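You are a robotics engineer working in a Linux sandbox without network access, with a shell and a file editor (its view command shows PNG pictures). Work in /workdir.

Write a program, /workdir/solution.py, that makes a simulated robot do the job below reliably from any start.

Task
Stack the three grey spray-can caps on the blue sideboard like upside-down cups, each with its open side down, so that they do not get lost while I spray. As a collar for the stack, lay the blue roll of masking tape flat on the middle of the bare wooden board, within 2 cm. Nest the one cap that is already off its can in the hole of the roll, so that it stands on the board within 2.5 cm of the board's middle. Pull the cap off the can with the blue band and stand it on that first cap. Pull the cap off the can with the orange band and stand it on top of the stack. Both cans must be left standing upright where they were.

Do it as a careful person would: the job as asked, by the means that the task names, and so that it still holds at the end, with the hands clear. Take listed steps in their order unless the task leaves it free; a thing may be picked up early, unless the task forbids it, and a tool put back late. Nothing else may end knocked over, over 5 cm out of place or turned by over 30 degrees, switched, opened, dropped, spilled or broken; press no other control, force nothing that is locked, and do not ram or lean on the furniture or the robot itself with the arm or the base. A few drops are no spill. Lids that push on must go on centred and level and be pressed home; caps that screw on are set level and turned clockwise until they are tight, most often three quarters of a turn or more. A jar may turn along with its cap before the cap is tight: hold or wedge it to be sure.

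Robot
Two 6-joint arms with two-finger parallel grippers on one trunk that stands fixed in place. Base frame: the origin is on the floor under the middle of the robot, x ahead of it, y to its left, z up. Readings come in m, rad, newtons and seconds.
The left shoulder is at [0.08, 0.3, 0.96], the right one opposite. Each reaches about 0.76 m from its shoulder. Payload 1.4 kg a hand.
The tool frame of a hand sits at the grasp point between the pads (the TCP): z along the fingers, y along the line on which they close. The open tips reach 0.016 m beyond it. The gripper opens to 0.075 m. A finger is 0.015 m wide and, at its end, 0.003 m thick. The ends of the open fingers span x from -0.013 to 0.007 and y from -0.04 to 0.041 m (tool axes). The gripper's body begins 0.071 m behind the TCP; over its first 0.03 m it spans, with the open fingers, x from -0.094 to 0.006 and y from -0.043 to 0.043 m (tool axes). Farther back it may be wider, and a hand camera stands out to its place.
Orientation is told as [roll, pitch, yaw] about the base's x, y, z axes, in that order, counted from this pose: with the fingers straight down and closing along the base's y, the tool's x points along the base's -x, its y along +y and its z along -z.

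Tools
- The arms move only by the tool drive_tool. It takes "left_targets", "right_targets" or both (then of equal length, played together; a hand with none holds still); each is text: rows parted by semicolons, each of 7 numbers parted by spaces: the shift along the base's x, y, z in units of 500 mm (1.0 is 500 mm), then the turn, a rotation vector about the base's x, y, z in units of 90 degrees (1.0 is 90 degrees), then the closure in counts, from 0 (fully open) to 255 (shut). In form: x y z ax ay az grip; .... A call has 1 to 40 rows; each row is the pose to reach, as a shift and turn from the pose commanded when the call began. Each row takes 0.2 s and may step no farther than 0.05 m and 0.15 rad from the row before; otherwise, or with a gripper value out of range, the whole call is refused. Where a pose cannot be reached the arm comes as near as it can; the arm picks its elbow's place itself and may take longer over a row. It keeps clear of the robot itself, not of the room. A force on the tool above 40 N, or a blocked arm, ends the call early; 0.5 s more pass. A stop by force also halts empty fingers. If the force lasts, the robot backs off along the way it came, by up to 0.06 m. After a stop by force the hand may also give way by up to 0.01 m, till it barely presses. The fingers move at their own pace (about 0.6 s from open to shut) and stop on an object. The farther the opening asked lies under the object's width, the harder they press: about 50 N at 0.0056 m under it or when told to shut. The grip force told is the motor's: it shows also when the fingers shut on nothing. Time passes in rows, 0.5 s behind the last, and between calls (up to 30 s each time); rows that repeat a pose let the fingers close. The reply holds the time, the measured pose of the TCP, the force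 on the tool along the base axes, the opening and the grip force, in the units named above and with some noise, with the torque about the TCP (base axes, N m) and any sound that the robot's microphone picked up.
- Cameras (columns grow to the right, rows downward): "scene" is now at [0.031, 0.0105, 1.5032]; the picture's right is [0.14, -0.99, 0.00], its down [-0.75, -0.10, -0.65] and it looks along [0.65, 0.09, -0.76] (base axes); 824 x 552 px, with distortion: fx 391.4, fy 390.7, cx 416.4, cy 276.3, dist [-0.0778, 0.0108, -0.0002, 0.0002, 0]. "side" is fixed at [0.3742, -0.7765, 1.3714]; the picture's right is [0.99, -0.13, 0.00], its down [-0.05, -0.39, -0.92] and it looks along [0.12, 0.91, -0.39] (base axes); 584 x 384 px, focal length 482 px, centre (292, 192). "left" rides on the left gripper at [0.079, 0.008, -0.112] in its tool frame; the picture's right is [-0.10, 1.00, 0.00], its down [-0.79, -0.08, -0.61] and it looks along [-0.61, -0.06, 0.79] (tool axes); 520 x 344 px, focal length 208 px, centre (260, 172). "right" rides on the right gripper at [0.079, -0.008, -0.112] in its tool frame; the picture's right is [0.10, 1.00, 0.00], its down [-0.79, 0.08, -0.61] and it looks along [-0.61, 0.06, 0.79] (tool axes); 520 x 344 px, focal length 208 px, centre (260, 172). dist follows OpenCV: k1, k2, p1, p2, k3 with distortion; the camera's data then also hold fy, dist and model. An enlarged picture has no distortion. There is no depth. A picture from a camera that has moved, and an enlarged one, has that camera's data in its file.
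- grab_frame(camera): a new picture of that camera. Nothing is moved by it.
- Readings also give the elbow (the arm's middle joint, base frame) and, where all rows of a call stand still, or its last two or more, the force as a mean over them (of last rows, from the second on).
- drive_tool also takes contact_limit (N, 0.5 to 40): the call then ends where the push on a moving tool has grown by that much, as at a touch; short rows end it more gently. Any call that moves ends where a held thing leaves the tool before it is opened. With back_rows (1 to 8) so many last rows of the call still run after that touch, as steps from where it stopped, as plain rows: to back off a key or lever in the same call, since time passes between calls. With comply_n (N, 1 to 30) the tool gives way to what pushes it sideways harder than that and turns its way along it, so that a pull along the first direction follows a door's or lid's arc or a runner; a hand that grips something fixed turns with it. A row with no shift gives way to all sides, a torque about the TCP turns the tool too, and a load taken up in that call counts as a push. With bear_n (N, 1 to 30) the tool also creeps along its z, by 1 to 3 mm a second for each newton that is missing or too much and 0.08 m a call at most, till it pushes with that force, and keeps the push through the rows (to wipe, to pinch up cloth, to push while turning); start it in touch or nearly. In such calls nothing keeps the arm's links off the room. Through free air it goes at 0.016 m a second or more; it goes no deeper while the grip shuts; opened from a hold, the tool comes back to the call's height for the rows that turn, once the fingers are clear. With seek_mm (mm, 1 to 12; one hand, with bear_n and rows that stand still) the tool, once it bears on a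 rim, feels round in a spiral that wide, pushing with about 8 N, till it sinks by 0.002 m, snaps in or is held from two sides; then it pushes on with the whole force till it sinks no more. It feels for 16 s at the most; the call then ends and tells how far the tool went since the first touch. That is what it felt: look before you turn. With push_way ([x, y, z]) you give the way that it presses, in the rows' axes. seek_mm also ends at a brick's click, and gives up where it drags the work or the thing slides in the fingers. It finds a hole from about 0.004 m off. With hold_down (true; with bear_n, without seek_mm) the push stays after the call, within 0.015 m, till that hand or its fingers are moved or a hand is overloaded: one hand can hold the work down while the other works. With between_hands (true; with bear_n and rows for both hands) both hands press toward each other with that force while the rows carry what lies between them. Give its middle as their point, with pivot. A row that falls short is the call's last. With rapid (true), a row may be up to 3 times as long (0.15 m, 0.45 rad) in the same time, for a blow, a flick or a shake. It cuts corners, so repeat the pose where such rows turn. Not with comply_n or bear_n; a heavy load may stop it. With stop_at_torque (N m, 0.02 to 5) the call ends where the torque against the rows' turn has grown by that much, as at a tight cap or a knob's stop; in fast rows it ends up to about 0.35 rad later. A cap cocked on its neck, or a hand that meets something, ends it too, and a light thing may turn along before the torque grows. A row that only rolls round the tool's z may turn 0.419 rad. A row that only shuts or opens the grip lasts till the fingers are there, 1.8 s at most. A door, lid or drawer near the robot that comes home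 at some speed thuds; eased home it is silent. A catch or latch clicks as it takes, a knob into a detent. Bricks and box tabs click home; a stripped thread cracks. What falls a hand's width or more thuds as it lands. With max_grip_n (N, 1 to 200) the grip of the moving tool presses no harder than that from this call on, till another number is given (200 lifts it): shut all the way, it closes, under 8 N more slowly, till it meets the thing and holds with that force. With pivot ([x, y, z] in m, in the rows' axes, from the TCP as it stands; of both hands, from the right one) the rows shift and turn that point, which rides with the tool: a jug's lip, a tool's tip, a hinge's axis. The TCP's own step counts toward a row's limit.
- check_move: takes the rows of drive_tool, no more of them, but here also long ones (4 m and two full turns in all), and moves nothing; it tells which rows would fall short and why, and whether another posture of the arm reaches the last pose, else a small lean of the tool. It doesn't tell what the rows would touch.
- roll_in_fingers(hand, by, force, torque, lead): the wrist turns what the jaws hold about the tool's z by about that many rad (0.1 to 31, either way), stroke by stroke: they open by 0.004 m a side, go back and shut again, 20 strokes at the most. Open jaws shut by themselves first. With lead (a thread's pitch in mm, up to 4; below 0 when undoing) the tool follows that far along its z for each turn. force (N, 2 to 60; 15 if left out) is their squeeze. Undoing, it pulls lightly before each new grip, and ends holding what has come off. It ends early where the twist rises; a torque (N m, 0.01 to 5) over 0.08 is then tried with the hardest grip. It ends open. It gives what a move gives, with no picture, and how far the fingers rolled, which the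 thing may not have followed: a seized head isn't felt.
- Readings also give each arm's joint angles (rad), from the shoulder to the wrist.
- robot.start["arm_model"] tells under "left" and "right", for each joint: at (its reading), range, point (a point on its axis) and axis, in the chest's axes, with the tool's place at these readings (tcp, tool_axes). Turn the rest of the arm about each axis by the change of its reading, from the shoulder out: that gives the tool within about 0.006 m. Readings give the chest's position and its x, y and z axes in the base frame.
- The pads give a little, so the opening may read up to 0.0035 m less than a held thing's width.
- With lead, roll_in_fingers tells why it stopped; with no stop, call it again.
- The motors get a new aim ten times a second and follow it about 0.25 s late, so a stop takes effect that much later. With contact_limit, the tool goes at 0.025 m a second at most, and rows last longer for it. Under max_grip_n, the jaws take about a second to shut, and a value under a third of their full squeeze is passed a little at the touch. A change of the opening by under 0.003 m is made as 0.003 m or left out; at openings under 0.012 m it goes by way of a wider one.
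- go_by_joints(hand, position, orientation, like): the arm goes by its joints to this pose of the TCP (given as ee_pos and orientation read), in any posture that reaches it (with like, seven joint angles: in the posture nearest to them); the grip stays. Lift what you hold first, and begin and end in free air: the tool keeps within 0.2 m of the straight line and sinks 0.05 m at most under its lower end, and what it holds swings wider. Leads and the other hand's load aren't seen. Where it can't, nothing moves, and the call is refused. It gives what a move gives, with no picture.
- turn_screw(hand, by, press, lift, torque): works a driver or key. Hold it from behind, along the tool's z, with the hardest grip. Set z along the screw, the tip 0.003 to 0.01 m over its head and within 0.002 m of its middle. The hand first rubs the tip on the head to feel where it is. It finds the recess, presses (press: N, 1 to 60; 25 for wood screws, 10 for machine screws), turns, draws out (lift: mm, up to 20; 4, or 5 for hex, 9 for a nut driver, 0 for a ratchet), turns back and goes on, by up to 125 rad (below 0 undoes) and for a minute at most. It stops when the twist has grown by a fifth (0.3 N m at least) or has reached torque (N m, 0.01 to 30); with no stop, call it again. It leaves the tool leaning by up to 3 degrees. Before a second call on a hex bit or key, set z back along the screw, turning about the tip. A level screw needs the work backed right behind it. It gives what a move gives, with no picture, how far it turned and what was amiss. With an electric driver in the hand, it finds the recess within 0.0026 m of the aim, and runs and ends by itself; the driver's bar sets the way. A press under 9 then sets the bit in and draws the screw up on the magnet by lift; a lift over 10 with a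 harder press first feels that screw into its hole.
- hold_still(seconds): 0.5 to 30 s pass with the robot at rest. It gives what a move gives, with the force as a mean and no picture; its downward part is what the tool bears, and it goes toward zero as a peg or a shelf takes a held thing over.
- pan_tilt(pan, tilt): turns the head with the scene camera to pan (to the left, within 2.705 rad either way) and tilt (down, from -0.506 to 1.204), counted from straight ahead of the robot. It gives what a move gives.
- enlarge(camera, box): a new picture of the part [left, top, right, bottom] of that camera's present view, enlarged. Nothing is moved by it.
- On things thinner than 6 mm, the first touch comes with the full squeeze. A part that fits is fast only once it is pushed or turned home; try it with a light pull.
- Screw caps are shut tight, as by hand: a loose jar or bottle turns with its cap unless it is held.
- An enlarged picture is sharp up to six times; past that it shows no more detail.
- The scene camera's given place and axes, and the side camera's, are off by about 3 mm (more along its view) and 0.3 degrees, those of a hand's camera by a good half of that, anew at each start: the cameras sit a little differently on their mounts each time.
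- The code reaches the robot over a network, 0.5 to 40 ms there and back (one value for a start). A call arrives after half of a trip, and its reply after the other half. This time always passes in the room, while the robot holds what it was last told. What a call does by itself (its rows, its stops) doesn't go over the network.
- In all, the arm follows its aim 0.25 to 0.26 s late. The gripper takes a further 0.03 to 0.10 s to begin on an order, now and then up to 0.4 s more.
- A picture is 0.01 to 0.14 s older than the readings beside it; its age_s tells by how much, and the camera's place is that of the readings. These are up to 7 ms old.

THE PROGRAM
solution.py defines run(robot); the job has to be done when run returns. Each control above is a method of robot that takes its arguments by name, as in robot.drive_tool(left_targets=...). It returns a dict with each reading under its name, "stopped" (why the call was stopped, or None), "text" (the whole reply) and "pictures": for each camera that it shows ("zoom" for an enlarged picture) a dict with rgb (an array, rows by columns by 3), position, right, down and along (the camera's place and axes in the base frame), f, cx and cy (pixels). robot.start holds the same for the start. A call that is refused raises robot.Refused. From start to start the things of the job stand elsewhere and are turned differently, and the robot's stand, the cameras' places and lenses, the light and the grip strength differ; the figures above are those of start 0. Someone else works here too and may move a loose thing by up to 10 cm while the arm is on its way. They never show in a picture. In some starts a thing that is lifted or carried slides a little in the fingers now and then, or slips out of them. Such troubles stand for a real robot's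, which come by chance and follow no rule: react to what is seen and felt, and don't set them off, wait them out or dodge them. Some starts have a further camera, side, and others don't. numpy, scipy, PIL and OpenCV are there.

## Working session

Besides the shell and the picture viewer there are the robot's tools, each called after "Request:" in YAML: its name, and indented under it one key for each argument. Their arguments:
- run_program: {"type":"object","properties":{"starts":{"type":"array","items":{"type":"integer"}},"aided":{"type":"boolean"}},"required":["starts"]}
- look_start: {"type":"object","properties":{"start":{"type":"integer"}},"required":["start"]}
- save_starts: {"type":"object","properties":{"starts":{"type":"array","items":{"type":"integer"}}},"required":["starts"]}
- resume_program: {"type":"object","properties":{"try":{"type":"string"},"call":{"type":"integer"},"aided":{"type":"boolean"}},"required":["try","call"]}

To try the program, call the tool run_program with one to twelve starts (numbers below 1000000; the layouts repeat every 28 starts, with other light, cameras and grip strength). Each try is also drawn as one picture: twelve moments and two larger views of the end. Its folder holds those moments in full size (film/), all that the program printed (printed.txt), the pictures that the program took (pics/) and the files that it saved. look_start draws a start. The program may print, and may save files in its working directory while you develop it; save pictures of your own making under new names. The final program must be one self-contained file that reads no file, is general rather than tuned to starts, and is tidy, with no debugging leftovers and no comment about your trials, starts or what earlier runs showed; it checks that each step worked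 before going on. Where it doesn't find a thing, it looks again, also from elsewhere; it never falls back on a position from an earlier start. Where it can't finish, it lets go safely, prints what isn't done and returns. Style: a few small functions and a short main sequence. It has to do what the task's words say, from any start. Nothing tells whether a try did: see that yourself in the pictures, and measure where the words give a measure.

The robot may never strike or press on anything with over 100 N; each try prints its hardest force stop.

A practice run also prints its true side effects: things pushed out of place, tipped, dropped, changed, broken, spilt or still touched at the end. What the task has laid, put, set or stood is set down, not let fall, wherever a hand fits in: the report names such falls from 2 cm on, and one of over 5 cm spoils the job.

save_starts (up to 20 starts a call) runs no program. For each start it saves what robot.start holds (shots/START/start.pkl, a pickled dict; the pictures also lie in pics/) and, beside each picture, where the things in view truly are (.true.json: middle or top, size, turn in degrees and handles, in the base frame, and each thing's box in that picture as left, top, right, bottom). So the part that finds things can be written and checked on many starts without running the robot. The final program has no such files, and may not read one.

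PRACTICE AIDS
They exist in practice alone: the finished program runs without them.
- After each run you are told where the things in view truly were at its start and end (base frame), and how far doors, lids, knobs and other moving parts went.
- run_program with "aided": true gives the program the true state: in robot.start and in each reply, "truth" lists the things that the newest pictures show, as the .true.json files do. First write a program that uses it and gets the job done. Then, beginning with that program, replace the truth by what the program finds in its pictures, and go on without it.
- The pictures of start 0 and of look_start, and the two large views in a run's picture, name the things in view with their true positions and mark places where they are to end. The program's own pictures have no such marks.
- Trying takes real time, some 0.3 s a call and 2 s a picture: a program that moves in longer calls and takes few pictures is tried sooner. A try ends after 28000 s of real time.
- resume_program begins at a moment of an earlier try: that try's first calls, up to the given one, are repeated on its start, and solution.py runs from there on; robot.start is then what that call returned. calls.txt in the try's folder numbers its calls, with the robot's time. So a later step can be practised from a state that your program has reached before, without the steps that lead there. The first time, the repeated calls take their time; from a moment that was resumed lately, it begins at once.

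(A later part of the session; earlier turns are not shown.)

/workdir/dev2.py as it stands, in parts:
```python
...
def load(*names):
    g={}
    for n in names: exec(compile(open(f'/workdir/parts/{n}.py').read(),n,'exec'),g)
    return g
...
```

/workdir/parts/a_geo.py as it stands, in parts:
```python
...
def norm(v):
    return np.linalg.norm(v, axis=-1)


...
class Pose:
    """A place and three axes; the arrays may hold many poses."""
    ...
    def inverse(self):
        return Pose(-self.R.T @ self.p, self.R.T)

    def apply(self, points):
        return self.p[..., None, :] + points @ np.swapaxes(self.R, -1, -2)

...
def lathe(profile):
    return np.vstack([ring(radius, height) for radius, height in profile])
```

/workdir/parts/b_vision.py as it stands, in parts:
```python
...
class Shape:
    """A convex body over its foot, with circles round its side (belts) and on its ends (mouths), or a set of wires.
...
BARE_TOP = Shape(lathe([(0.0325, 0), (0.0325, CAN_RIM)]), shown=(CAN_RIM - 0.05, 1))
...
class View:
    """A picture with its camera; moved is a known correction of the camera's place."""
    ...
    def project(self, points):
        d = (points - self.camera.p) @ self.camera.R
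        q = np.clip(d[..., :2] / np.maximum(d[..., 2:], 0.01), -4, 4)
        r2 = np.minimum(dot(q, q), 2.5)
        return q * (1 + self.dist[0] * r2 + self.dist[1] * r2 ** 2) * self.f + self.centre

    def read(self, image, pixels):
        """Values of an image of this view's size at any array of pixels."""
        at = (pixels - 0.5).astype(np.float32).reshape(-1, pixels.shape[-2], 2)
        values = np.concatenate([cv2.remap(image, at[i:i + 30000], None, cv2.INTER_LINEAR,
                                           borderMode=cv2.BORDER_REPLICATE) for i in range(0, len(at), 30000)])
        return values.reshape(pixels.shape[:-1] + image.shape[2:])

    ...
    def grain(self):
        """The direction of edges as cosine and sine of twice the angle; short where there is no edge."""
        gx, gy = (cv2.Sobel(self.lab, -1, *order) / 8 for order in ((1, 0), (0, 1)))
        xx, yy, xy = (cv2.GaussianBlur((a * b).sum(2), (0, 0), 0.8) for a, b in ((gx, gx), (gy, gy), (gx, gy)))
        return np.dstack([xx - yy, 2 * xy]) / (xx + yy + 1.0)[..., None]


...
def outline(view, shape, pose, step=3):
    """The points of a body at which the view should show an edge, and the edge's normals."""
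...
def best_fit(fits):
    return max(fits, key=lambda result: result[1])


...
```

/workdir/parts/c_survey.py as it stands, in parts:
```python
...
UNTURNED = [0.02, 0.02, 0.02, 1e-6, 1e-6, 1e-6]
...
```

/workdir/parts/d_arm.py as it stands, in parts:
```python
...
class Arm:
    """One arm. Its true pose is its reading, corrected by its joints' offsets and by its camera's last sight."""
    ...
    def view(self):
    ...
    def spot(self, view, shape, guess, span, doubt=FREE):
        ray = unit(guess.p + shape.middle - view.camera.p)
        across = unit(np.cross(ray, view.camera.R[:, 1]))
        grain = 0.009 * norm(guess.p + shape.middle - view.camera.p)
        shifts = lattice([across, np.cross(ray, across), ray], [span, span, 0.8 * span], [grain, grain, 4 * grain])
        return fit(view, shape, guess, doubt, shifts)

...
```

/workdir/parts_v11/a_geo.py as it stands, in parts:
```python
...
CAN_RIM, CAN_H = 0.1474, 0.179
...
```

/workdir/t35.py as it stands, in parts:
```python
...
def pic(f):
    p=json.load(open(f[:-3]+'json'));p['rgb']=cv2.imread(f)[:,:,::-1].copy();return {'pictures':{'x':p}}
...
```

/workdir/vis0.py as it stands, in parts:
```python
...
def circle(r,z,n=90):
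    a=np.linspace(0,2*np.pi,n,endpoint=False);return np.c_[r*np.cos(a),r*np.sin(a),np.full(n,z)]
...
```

View /tmp/m.png

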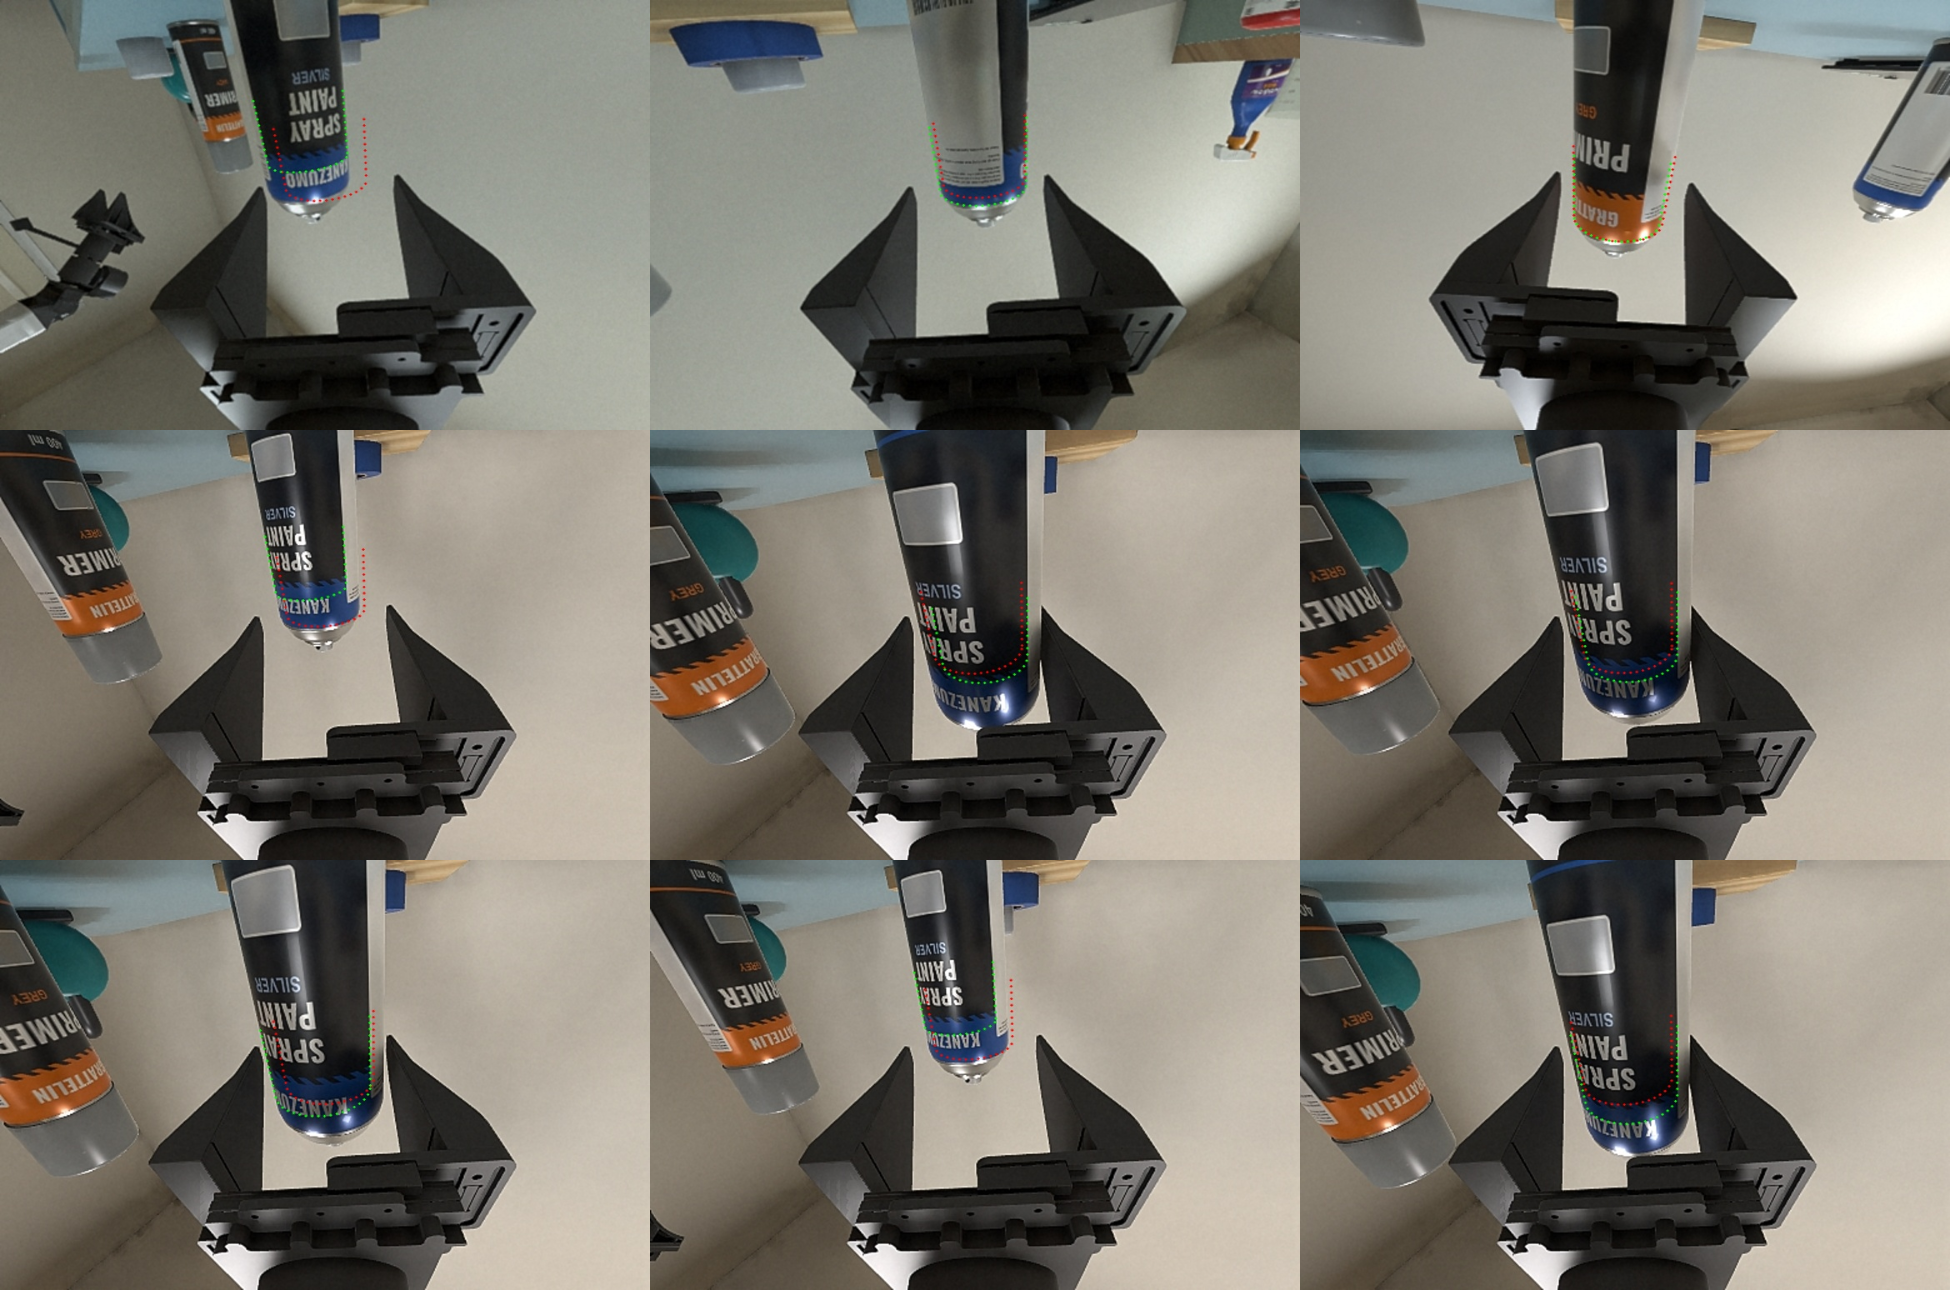

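```bash
cd /workdir && ls runs/074_start24/pics | sed -n 1,400p | grep -v zoom | tr '\n' ' ' | cut -c1-1500; echo; cat t35.py | head -40; cat dev2.py | head -40
```

```text
000_left.json 000_left.png 000_right.json 000_right.png 000_scene.json 000_scene.png 000_side.json 000_side.png 002_left.json 002_left.png 003_right.json 003_right.png 006_scene.json 006_scene.png 009_scene.json 009_scene.png 018_left.json 018_left.png 020_left.json 020_left.png 023_left.json 023_left.png 028_right.json 028_right.png 030_right.json 030_right.png 033_right.json 033_right.png 035_right.json 035_right.png 039_scene.json 039_scene.png 048_scene.json 048_scene.png 057_right.json 057_right.png 065_right.json 065_right.png 069_right.json 069_right.png 072_right.json 072_right.png 075_right.json 075_right.png 078_right.json 078_right.png 081_right.json 081_right.png 082_right.json 082_right.png 088_right.json 088_right.png 089_right.json 089_right.png 112_scene.json 112_scene.png 121_right.json 121_right.png 125_right.json 125_right.png 128_right.json 128_right.png 131_right.json 131_right.png 134_right.json 134_right.png 137_right.json 137_right.png 139_right.json 139_right.png 140_right.json 140_right.png 144_right.json 144_right.png 145_right.json 145_right.png 154_right.json 154_right.png 155_right.json 155_right.png 177_scene.json 177_scene.png 185_left.json 185_left.png 188_left.json 188_left.png 219_right.json 219_right.png 222_right.json 222_right.png 229_right.json 229_right.png 232_right.json 232_right.png 277_scene.json 277_scene.png 286_left.json 286_left.png 289_left.json 289_left.png 295_left.json 295_left.png 299_left.json 299_left.png 303_left.json 30

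import json,cv2,numpy as np,sys,glob,pickle
from dev2 import *
from multiprocessing import Pool
cv2.setNumThreads(1)
g=load('a_geo','b_vision','c_survey','d_arm','e_plan','f_job');globals().update(g)
def pic(f):
    p=json.load(open(f[:-3]+'json'));p['rgb']=cv2.imread(f)[:,:,::-1].copy();return {'pictures':{'x':p}}
class Fake:
    def pan_tilt(s,**k):pass
    def grab_frame(s,**k):return s.scene
    def enlarge(s,camera,box):
        v=View(s.scene);c=(np.array(box[:2])+box[2:])/2
        def off(z):
            z=z['pictures']['x'];ax=np.array([z['right'],z['down'],z['along']]);h,w=z['rgb'].shape[:2]
            return norm(v.project(z['position']+np.array([(w/2-z['cx'])/z['f'],(h/2-z['cy'])/z['f'],1])@ax)-c)
        return min(s.zooms,key=off)
def job(d):
    z=sorted(glob.glob(d+'/pics/*.png'),key=lambda f:int(f.split('/')[-1].split('_')[0]));r=Fake();w=World(r);out=[]
    for i,f in enumerate(z):
        if 'scene' not in f or '/000_' in f: continue
        r.scene=pic(f);r.zooms=[]
        for h in z[i+1:]:
            if 'zoom' not in h:break
            r.zooms.append(pic(h))
        try:w.survey()
        except Trouble:continue
        if w.lost: continue
        for kind,c in [('loose',c) for c in w.loose]+[('top%d'%len(w.stack),c) for c in w.stack[-1:]]:
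            v=w.close_up(CAP,c)
            px=v.project(c.apply(CAP.hull));a,b=px.min(0).astype(int)-8,px.max(0).astype(int)+8
            L=lambda pts:v.read(v.lab,v.project(c.apply(pts)))[:,0]
            out.append(dict(run=d[5:],pic=f.split('/')[-1][:3],kind=kind,crop=v.rgb[max(a[1],0):b[1],max(a[0],0):b[0]].copy(),
                top=L(np.vstack([ring(r_,CAP_H,24) for r_ in(0.008,0.016,0.023)])),side=L(front(CAP_R,[0.03,0.035,0.04])),
                line=L(np.array([[x,0,CAP_H] for x in np.linspace(-.03,.03,21)]))))
    return out
if __name__=='__main__':
    with Pool(2,maxtasksperchild=1) as p: R=sum(p.map(job,sorted(sum([glob.glob('runs/%s_*'%r) for r in sys.argv[1:]],[])),1),[])
    pickle.dump(R,open('/tmp/capfeat.pkl','wb'));print(len(R))
import pickle,sys,time
import numpy as np
np.set_printoptions(precision=4,suppress=True,linewidth=200)
def load(*names):
    g={}
    for n in names: exec(compile(open(f'/workdir/parts/{n}.py').read(),n,'exec'),g)
    return g
def overlay(g,view,items,sc=1.5):
    import cv2
    im=cv2.resize(view.rgb[:,:,::-1].copy(),None,fx=sc,fy=sc,interpolation=cv2.INTER_CUBIC)
    for shape,pose,col in items:
        pts,n=g['outline'](view,shape,pose,5)
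        if not len(pts): continue
        for u in view.project(pose.apply(pts)): cv2.circle(im,(int((u[0]*sc-.5)*16),int((u[1]*sc-.5)*16)),14,col,-1,cv2.LINE_AA,4)
    return im
```

```bash
cd /workdir && grep -c "fit BARE_TOP" runs/*/log.txt | grep -v ':0' | tr '\n' ' '; python3 - <<'E'
import cv2,glob,numpy as np
ims=[]
for f,box in [('runs/074_start24/pics/318_left.png',(200,100,310,200)),('runs/074_start14/pics/397_left.png',(190,100,300,200)),('runs/074_start14/pics/421_left.png',(210,100,320,200))]:
    try:
        im=cv2.imread(f)[box[1]:box[3],box[0]:box[2]];ims.append(cv2.resize(im,None,fx=6,fy=6,interpolation=cv2.INTER_CUBIC)[::-1,::-1])
    except Exception as e: print(f,e)
cv2.imwrite('/tmp/m.png',np.hstack(ims))
E
```

```text
runs/033_start10/log.txt:7 runs/033_start15/log.txt:8 runs/033_start5/log.txt:10 runs/035_start5/log.txt:6 runs/036_start145/log.txt:3 runs/036_start150/log.txt:2 runs/041_start229/log.txt:4 runs/041_start234/log.txt:2 runs/041_start257/log.txt:6 runs/044_start402/log.txt:3 runs/049_start145/log.txt:6 runs/049_start150/log.txt:3 runs/049_start257/log.txt:2 runs/049_start402/log.txt:3 runs/050_start257/log.txt:3 runs/060_start11/log.txt:5 runs/060_start13/log.txt:4 runs/060_start17/log.txt:3 runs/060_start19/log.txt:3 runs/060_start2/log.txt:2 runs/060_start21/log.txt:2 runs/060_start3/log.txt:3 runs/060_start6/log.txt:7 runs/060_start7/log.txt:2 runs/060_start8/log.txt:2 runs/063_start10/log.txt:3 runs/063_start21/log.txt:3 runs/063_start3/log.txt:4 runs/066_start10/log.txt:3 runs/066_start2/log.txt:2 runs/066_start21/log.txt:3 runs/066_start6/log.txt:2 runs/073_start813/log.txt:4 runs/074_start1/log.txt:6 runs/074_start14/log.txt:8 runs/074_start17/log.txt:6 runs/074_start20/log.txt:9 runs/074_start22/log.txt:4 runs/074_start24/log.txt:15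 runs/074_start26/log.txt:5 runs/074_start27/log.txt:5 runs/074_start3/log.txt:7 runs/074_start6/log.txt:10 runs/074_start9/log.txt:7 runs/074_start24/pics/318_left.png 'NoneType' object is not subscriptable
runs/074_start14/pics/397_left.png 'NoneType' object is not subscriptable
runs/074_start14/pics/421_left.png 'NoneType' object is not subscriptable[ WARN:0@0.009] global loadsave.cpp:275 findDecoder imread_('runs/074_start24/pics/318_left.png'): can't open/read file: check file path/integrity
[ WARN:0@0.010] global loadsave.cpp:275 findDecoder imread_('runs/074_start14/pics/397_left.png'): can't open/read file: check file path/integrity
[ WARN:0@0.010] global loadsave.cpp:275 findDecoder imread_('runs/074_start14/pics/421_left.png'): can't open/read file: check file path/integrity
Traceback (most recent call last):
  File "<stdin>", line 7, in <module>
ValueError: need at least one array to concatenate
```

View /tmp/m.png

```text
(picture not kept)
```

```bash
cd /workdir && cat > t57.py <<'E'
"""offline: collects the hand pictures in which a can's top was fitted"""
from t35 import *
import re,os,ast
def collect(d,shape):
    L=open(d+'/log.txt').read().split('\n')
    if not os.path.isdir(d+'/pics'): return []
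    pics=sorted([f for f in glob.glob(d+'/pics/*.png') if ('left' in f or 'right' in f) and '/000_' not in f],key=lambda f:int(f.split('/')[-1].split('_')[0]))
    calls=[];offs={'l':np.zeros(6),'r':np.zeros(6)};out=[]
    for l in L:
        m=re.match(r'#(\d+) \S+\s+offsets (\w) \[(.*?)\]',l)
        if m: offs[m[2]]=np.radians(np.array(m[3].split(),float))
        m=re.match(r'#(\d+) \S+\s+fit (\S+) hand \[(.*?)\] d \[(.*?)\] tilt \S+ q (\S+)',l)
        if not m: continue
        if int(m[1]) not in calls:
            calls.append(int(m[1]))
            if m[2]==shape: out.append(dict(k=len(calls)-1,n=int(m[1]),p=np.array(m[3].split(),float),d=np.array(m[4].split(),float)/1e3,q=float(m[5]),offs=dict(offs),run=d))
    if len(calls)!=len(pics): print(d,len(calls),len(pics));return []
    for o in out:o['pic']=pics[o['k']]
    return out
if __name__=='__main__':
    R=[]
    for f in sorted(glob.glob('runs/*/log.txt')):
        if 'fit BARE_TOP' in open(f).read(): R+=collect(f[:-8],'BARE_TOP')
    print(len(R));pickle.dump(R,open('/tmp/t57.pkl','wb'))
    for o in R[-45:]:print(o['pic'],o['n'],o['d'],o['q'])
E
python3 t57.py; cat runs/074_start24/pics/286_left.json
```

```text
runs/060_start19 44 0
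86
runs/074_start24/pics/397_left.png 362 [ 0.0158 -0.0234 -0.0106] 0.89
runs/074_start24/pics/401_left.png 366 [-0.0106  0.0084  0.0044] 0.64
runs/074_start24/pics/415_left.png 379 [-0.0016  0.0003 -0.0037] 0.85
runs/074_start24/pics/418_left.png 382 [-0.0009 -0.0008  0.0002] 0.8
runs/074_start24/pics/445_left.png 408 [-0.0044 -0.0023  0.0003] 0.98
runs/074_start24/pics/448_left.png 411 [-0.0011  0.0025 -0.0004] 0.98
runs/074_start24/pics/457_left.png 420 [ 0.0005 -0.0006  0.0007] 1.0
runs/074_start24/pics/784_right.png 738 [ 0.004   0.0049 -0.0061] 1.0
runs/074_start24/pics/789_right.png 743 [ 0.008   0.0038 -0.0032] 0.91
runs/074_start24/pics/792_right.png 746 [-0.0009 -0.0019 -0.0007] 0.88
runs/074_start24/pics/794_right.png 748 [-0.0003 -0.0002  0.0001] 0.91
runs/074_start26/pics/320_left.png 288 [-0.0024 -0.001  -0.003 ] 0.87
runs/074_start26/pics/323_left.png 291 [-0.      0.002  -0.0005] 0.86
runs/074_start26/pics/330_left.png 297 [ 0.0002 -0.0005  0.0005] 0.86
runs/074_start26/pics/578_right.png 536 [-0.0074  0.004  -0.0009] 0.98
runs/074_start26/pics/581_right.png 539 [-0.0004 -0.0015 -0.0002] 0.94
runs/074_start27/pics/348_left.png 316 [-0.016  -0.0054  0.0012] 0.86
runs/074_start27/pics/351_left.png 319 [ 0.001   0.0031 -0.0006] 0.99
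runs/074_start27/pics/354_left.png 322 [-0.0009  0.      0.0001] 0.88
runs/074_start27/pics/812_right.png 767 [-0.0061 -0.0005 -0.0014] 0.98
runs/074_start27/pics/818_right.png 773 [-0.0016 -0.001   0.0001] 0.98
runs/074_start3/pics/406_left.png 372 [ 0.0047 -0.0078 -0.0045] 0.86
runs/074_start3/pics/409_left.png 375 [0.0025 0.001  0.0025] 0.84
runs/074_start3/pics/413_left.png 379 [ 0.0008  0.0023 -0.0007] 0.84
runs/074_start3/pics/415_left.png 381 [ 0.0002 -0.0004  0.0003] 0.88
runs/074_start3/pics/694_right.png 650 [0.0109 0.0024 0.0029] 0.91
runs/074_start3/pics/699_right.png 655 [-0.0044 -0.0032  0.0002] 0.86
runs/074_start3/pics/701_right.png 657 [0.0006 0.0012 0.0007] 0.86
runs/074_start6/pics/456_left.png 419 [-0.0005 -0.0022 -0.0001] 0.88
runs/074_start6/pics/461_left.png 424 [0.002  0.0001 0.0021] 0.88
runs/074_start6/pics/463_left.png 426 [0.0007 0.0001 0.    ] 0.87
runs/074_start6/pics/744_right.png 700 [ 0.0178  0.0122 -0.0061] 0.86
runs/074_start6/pics/747_right.png 703 [-0.0058  0.0006  0.0084] 0.91
runs/074_start6/pics/751_right.png 707 [ 0.0026  0.0005 -0.0006] 0.92
runs/074_start6/pics/756_right.png 712 [ 0.     -0.0016 -0.0004] 0.91
runs/074_start6/pics/779_right.png 734 [-0.0009  0.003  -0.0036] 0.98
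runs/074_start6/pics/782_right.png 737 [-0.0023 -0.0004 -0.0004] 0.94
runs/074_start6/pics/790_right.png 745 [0.0001 0.0001 0.0003] 0.94
runs/074_start9/pics/463_left.png 426 [ 0.0025 -0.001  -0.0021] 0.85
runs/074_start9/pics/468_left.png 431 [0.0026 0.0002 0.0024] 0.89
runs/074_start9/pics/475_left.png 438 [-0.0012 -0.0002 -0.0007] 0.91
runs/074_start9/pics/790_right.png 744 [-0.0086  0.0057 -0.0034] 0.92
runs/074_start9/pics/794_right.png 748 [ 0.0025 -0.0039  0.0004] 0.93
runs/074_start9/pics/798_right.png 752 [-0.0014  0.0015  0.0005] 0.92
runs/074_start9/pics/799_right.png 753 [ 0.0002 -0.0004 -0.0004] 0.94
{"position": [0.4901, 0.2147, 1.0099], "right": [0.9506, 0.2697, 0.1534], "down": [-0.23, 0.2808, 0.9318], "along": [0.2082, -0.9211, 0.3289], "f": 207.5, "cx": 260.0, "cy": 172.0, "age_s": 0.04}
```

```bash
cd /workdir && cat > t58.py <<'E'
"""offline: bare can models in the hand's pictures"""
from t35 import *
R=pickle.load(open('/tmp/t57.pkl','rb'))
def view_of(o,opening=0.075):
    r=pic(o['pic']);v=View(r);side=1 if 'left' in o['pic'] else -1
    ax=np.array([[-0.10*side,1,0],[-0.79,-0.08*side,-0.61],[-0.61,-0.06*side,0.79]]).T
    u,_,vt=np.linalg.svd(ax);cam=Pose([0.079,0.008*side,-0.112],u@vt)
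    u,_,vt=np.linalg.svd(v.camera.R);reading=Pose(v.camera.p,u@vt)*cam.inverse()
    a=Arm.__new__(Arm);a.side=side;a.name='x';a.reading=reading;a.offsets=o['offs']['l' if side>0 else 'r'];a.correction=Pose();a.mount=np.zeros(3);a.opening=opening
    class Rb:
        def grab_frame(s,**k):return r
    a.robot=Rb();return a,a.view()
if __name__=='__main__':
    ims=[]
    for o in [o for o in R if o['q']>=0.97][:12]:
        a,v=view_of(o);c,q=a.spot(v,BARE_TOP,Pose(o['p']-o['d']),0.025,UNTURNED)
        mid=v.project(c.apply(np.array([[0,0,0.15]])))[0].astype(int);sc=5
        im=cv2.resize(v.rgb[mid[1]-45:mid[1]+45,mid[0]-50:mid[0]+50,::-1].copy(),None,fx=sc,fy=sc,interpolation=cv2.INTER_CUBIC)
        S=Shape(lathe([(0.0325,0),(0.0325,CAN_RIM),(0.028,0.155),(0.021,0.161),(0.013,0.165)]),belts=[(0.0325,CAN_RIM)],shown=(0.09,1))
        for u in v.project(c.apply(outline(v,S,c,4)[0])): cv2.circle(im,tuple(((u-mid+[50,45])*sc).astype(int)),2,(0,255,0),-1)
        ims.append(im[::-1,::-1]);print(o['pic'],c.p,q)
    while len(ims)%4:ims.append(ims[0]*0)
    cv2.imwrite('/tmp/m.png',np.vstack([np.hstack(ims[i:i+4]) for i in range(0,len(ims),4)]))
E
python3 t58.py
```

```text
runs/073_start813/pics/774_right.png [ 0.4236 -0.0452  0.7955] 0.9827586206896551
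runs/074_start17/pics/609_right.png [ 0.4419 -0.1175  0.7974] 0.9672131147540983
runs/074_start17/pics/613_right.png [ 0.4413 -0.1182  0.7978] 0.9848484848484849
runs/074_start20/pics/318_right.png [0.4061 0.004  0.7982] 0.9824561403508771
runs/074_start20/pics/324_right.png [0.4063 0.0016 0.7985] 0.9701492537313433
runs/074_start20/pics/334_right.png [0.4064 0.0019 0.7983] 0.9696969696969697
runs/074_start20/pics/369_left.png [0.3971 0.0387 0.7993] 0.9850746268656716
runs/074_start22/pics/564_right.png [ 0.45   -0.1255  0.7984] 0.9666666666666667
runs/074_start22/pics/569_right.png [ 0.4489 -0.1264  0.7991] 0.9848484848484849
runs/074_start24/pics/445_left.png [ 0.5334 -0.0031  0.8032] 0.984375
runs/074_start24/pics/448_left.png [ 0.5324 -0.0006  0.8027] 1.0
runs/074_start24/pics/457_left.png [ 0.5326 -0.0011  0.8032] 1.0
```

View /tmp/m.png

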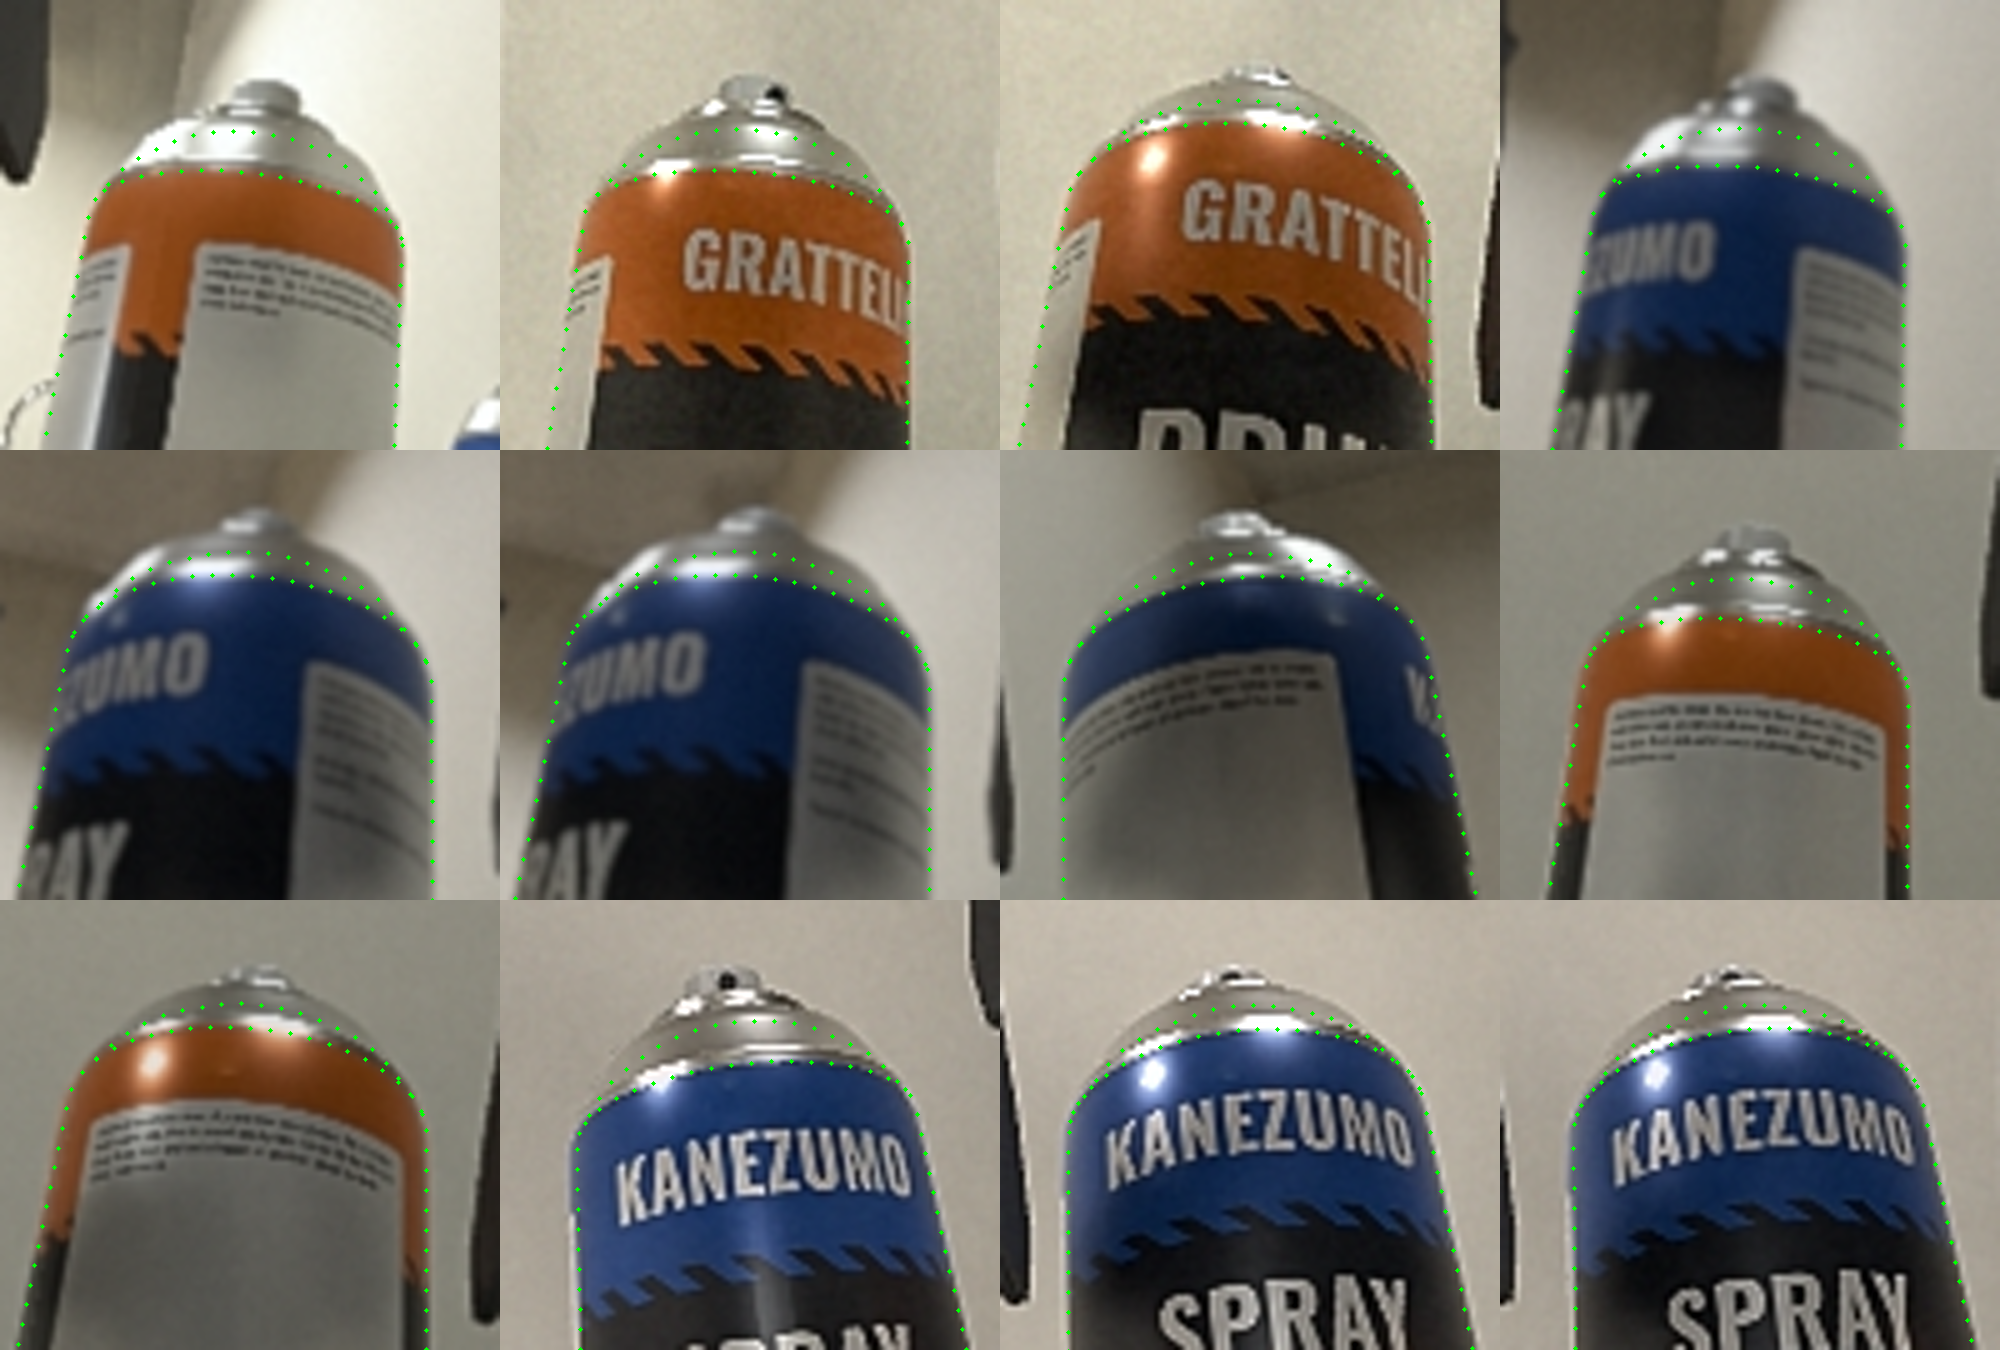

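```bash
cd /workdir && cat > t59.py <<'E'
from t58 import *
from scipy.optimize import minimize
G=[]
for o in [o for o in R if o['q']>=0.95]:
    a,v=view_of(o);c,q=a.spot(v,BARE_TOP,Pose(o['p']-o['d']),0.025,UNTURNED)
    if q>0.95:G.append((v,c,v.grain()))
print(len(G))
def shape(h): return Shape(lathe([(0.0325,0),(0.0325,CAN_RIM)]+list(zip((0.029,0.023,0.015,0.007),h))),shown=(CAN_RIM+0.001,1))
def score(h):
    s=0
    for v,c,gr in G:
        p,n=outline(v,shape(h),c,1.5)
        if len(p)<5:continue
        px=v.project(c.apply(p));col=v.read(v.lab,px[:,None]+np.array([-1,1])[:,None]*n[:,None]);e=norm(col[:,0]-col[:,1])
        s+=np.mean(e/(e+6))
    return -s/len(G)
best=None
rng=np.random.default_rng(0)
for h0 in ([0.157,0.165,0.171,0.179],[0.159,0.167,0.174,0.182],[0.156,0.163,0.17,0.176]):
    r=minimize(lambda x:score(x/1e3),np.array(h0)*1e3,method='Nelder-Mead',options=dict(initial_simplex=np.vstack([np.zeros(4),1.5*np.eye(4)])+np.array(h0)*1e3,maxfev=150))
    print(r.x,r.fun)
    if best is None or r.fun<best.fun:best=r
ims=[]
for v,c,_ in G[:12]:
    mid=v.project(c.apply(np.array([[0,0,0.15]])))[0].astype(int);sc=5
    im=cv2.resize(v.rgb[mid[1]-45:mid[1]+45,mid[0]-50:mid[0]+50,::-1].copy(),None,fx=sc,fy=sc,interpolation=cv2.INTER_CUBIC)
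    for u in v.project(c.apply(outline(v,shape(best.x/1e3),c,3)[0])): cv2.circle(im,tuple(((u-mid+[50,45])*sc).astype(int)),2,(0,0,255),-1)
    ims.append(im[::-1,::-1][:300])
cv2.imwrite('/tmp/m.png',np.vstack([np.hstack(ims[i:i+4]) for i in range(0,len(ims),4)]))
E
python3 t59.py
```

```text
20
[154.9222 163.9906 171.2773 180.1741] -0.6412724852561951
[154.8744 163.861  170.2308 180.2438] -0.641414999961853
[154.874  164.0477 170.7896 175.492 ] -0.6335140466690063
```

View /tmp/m.png

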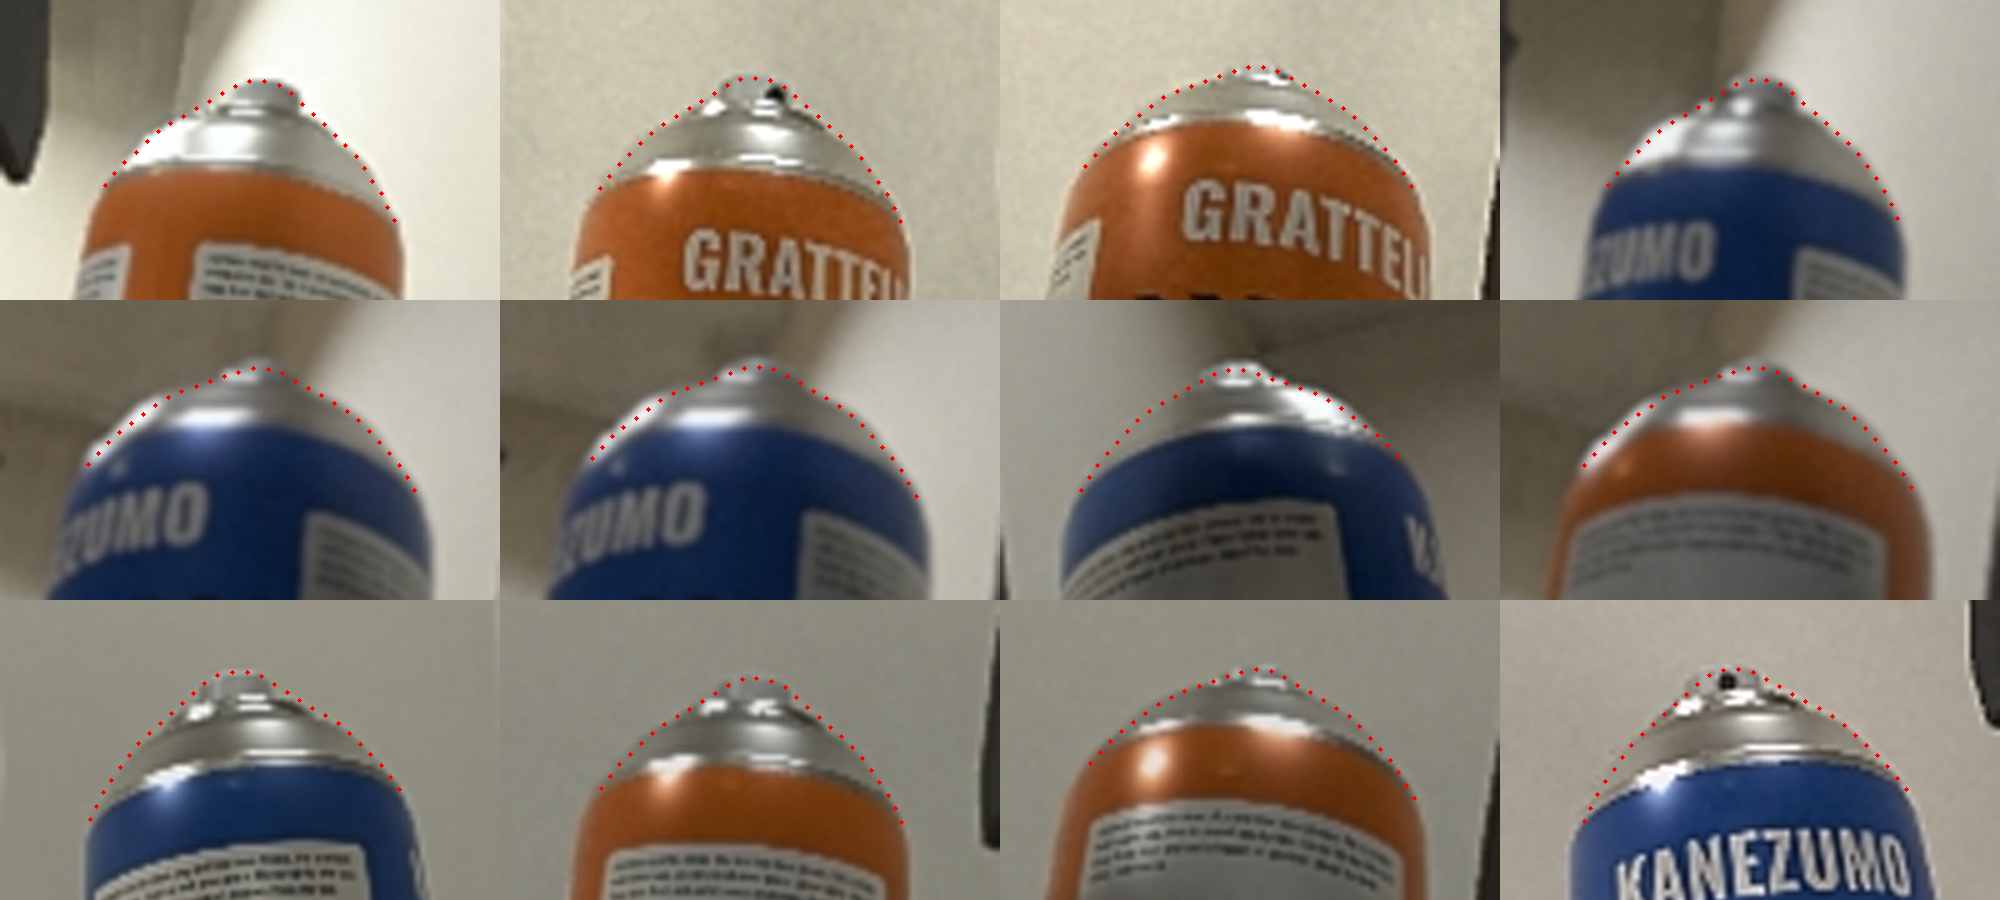

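```bash
cd /workdir && cat > t60.py <<'E'
from t58 import *
hull=lathe([(0.0325,0),(0.0325,CAN_RIM),(0.023,0.164),(0.007,0.18)])
M={'old':BARE_TOP,
 'dome50':Shape(hull,[(0.0325,CAN_RIM)],shown=(CAN_RIM-0.05,1)),
 'dome30':Shape(hull,[(0.0325,CAN_RIM)],shown=(CAN_RIM-0.03,1)),
 'dome20':Shape(hull,[(0.0325,CAN_RIM)],shown=(CAN_RIM-0.02,1)),
 'dome10':Shape(hull,[(0.0325,CAN_RIM)],shown=(CAN_RIM-0.01,1)),
 'rim20':Shape(BARE_TOP.hull,shown=(CAN_RIM-0.02,1))}
def job(o):
    a,v=view_of(o);g0=Pose(o['p']-o['d']);rng=np.random.default_rng(o['n'])
    ref,q=best_fit(a.spot(v,M['dome30'],g0+s,0.02,UNTURNED) for s in [np.zeros(3),*rng.normal(size=(4,3))*0.006])
    out={}
    for m,s in M.items():
        out[m]=[]
        for e in np.random.default_rng(o['n']).normal(size=(5,3))*[0.008,0.008,0.004]:
            c,qq=a.spot(v,s,ref+e,0.025,UNTURNED);out[m].append((*((c.p-ref.p)*1e3),qq))
    mid=v.project(ref.apply(np.array([[0,0,0.14]])))[0].astype(int);sc=2
    im=cv2.resize(v.rgb[mid[1]-45:mid[1]+45,mid[0]-50:mid[0]+50,::-1].copy(),None,fx=sc,fy=sc,interpolation=cv2.INTER_CUBIC)
    for u in v.project(ref.apply(outline(v,M['dome30'],ref,4)[0])): cv2.circle(im,tuple(((u-mid+[50,45])*sc).astype(int)),1,(0,255,0),-1)
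    return out,cv2.resize(im[::-1,::-1],(180,162))
if __name__=='__main__':
    with Pool(2) as p: O=p.map(job,R)
    for m in M:
        a=np.array([o[0][m] for o in O]).reshape(-1,4);e=norm(a[:,:3])
        print(m,'err',np.percentile(e,[50,75,90,97,100]).round(1),'>5mm',(e>5).sum(),'q',np.percentile(a[:,3],[0,3,10,50]).round(2))
    ims=[o[1] for o in O]
    while len(ims)%11:ims.append(ims[0]*0)
    cv2.imwrite('/tmp/m.png',np.vstack([np.hstack(ims[i:i+11]) for i in range(0,len(ims),11)]))
E
time python3 t60.py
```

```text
old err [ 1.1  6.  13.5 21.7 35.2] >5mm 110 q [0.   0.8  0.85 0.92]
dome50 err [ 0.5  1.2  4.6  7.9 19.7] >5mm 38 q [0.   0.72 0.78 0.86]
dome30 err [ 0.1  0.2  0.4  0.9 17.6] >5mm 12 q [0.   0.68 0.79 0.85]
dome20 err [ 0.6  1.1  2.   6.2 17.6] >5mm 18 q [0.   0.62 0.79 0.85]
dome10 err [ 1.4  2.2  3.4  6.  20.9] >5mm 21 q [0.   0.37 0.78 0.86]
rim20 err [ 0.4  1.1  9.9 13.7 32.7] >5mm 55 q [0.   0.   0.86 0.92]
real	2m43.640s
user	5m14.707s
sys	0m4.102s
```

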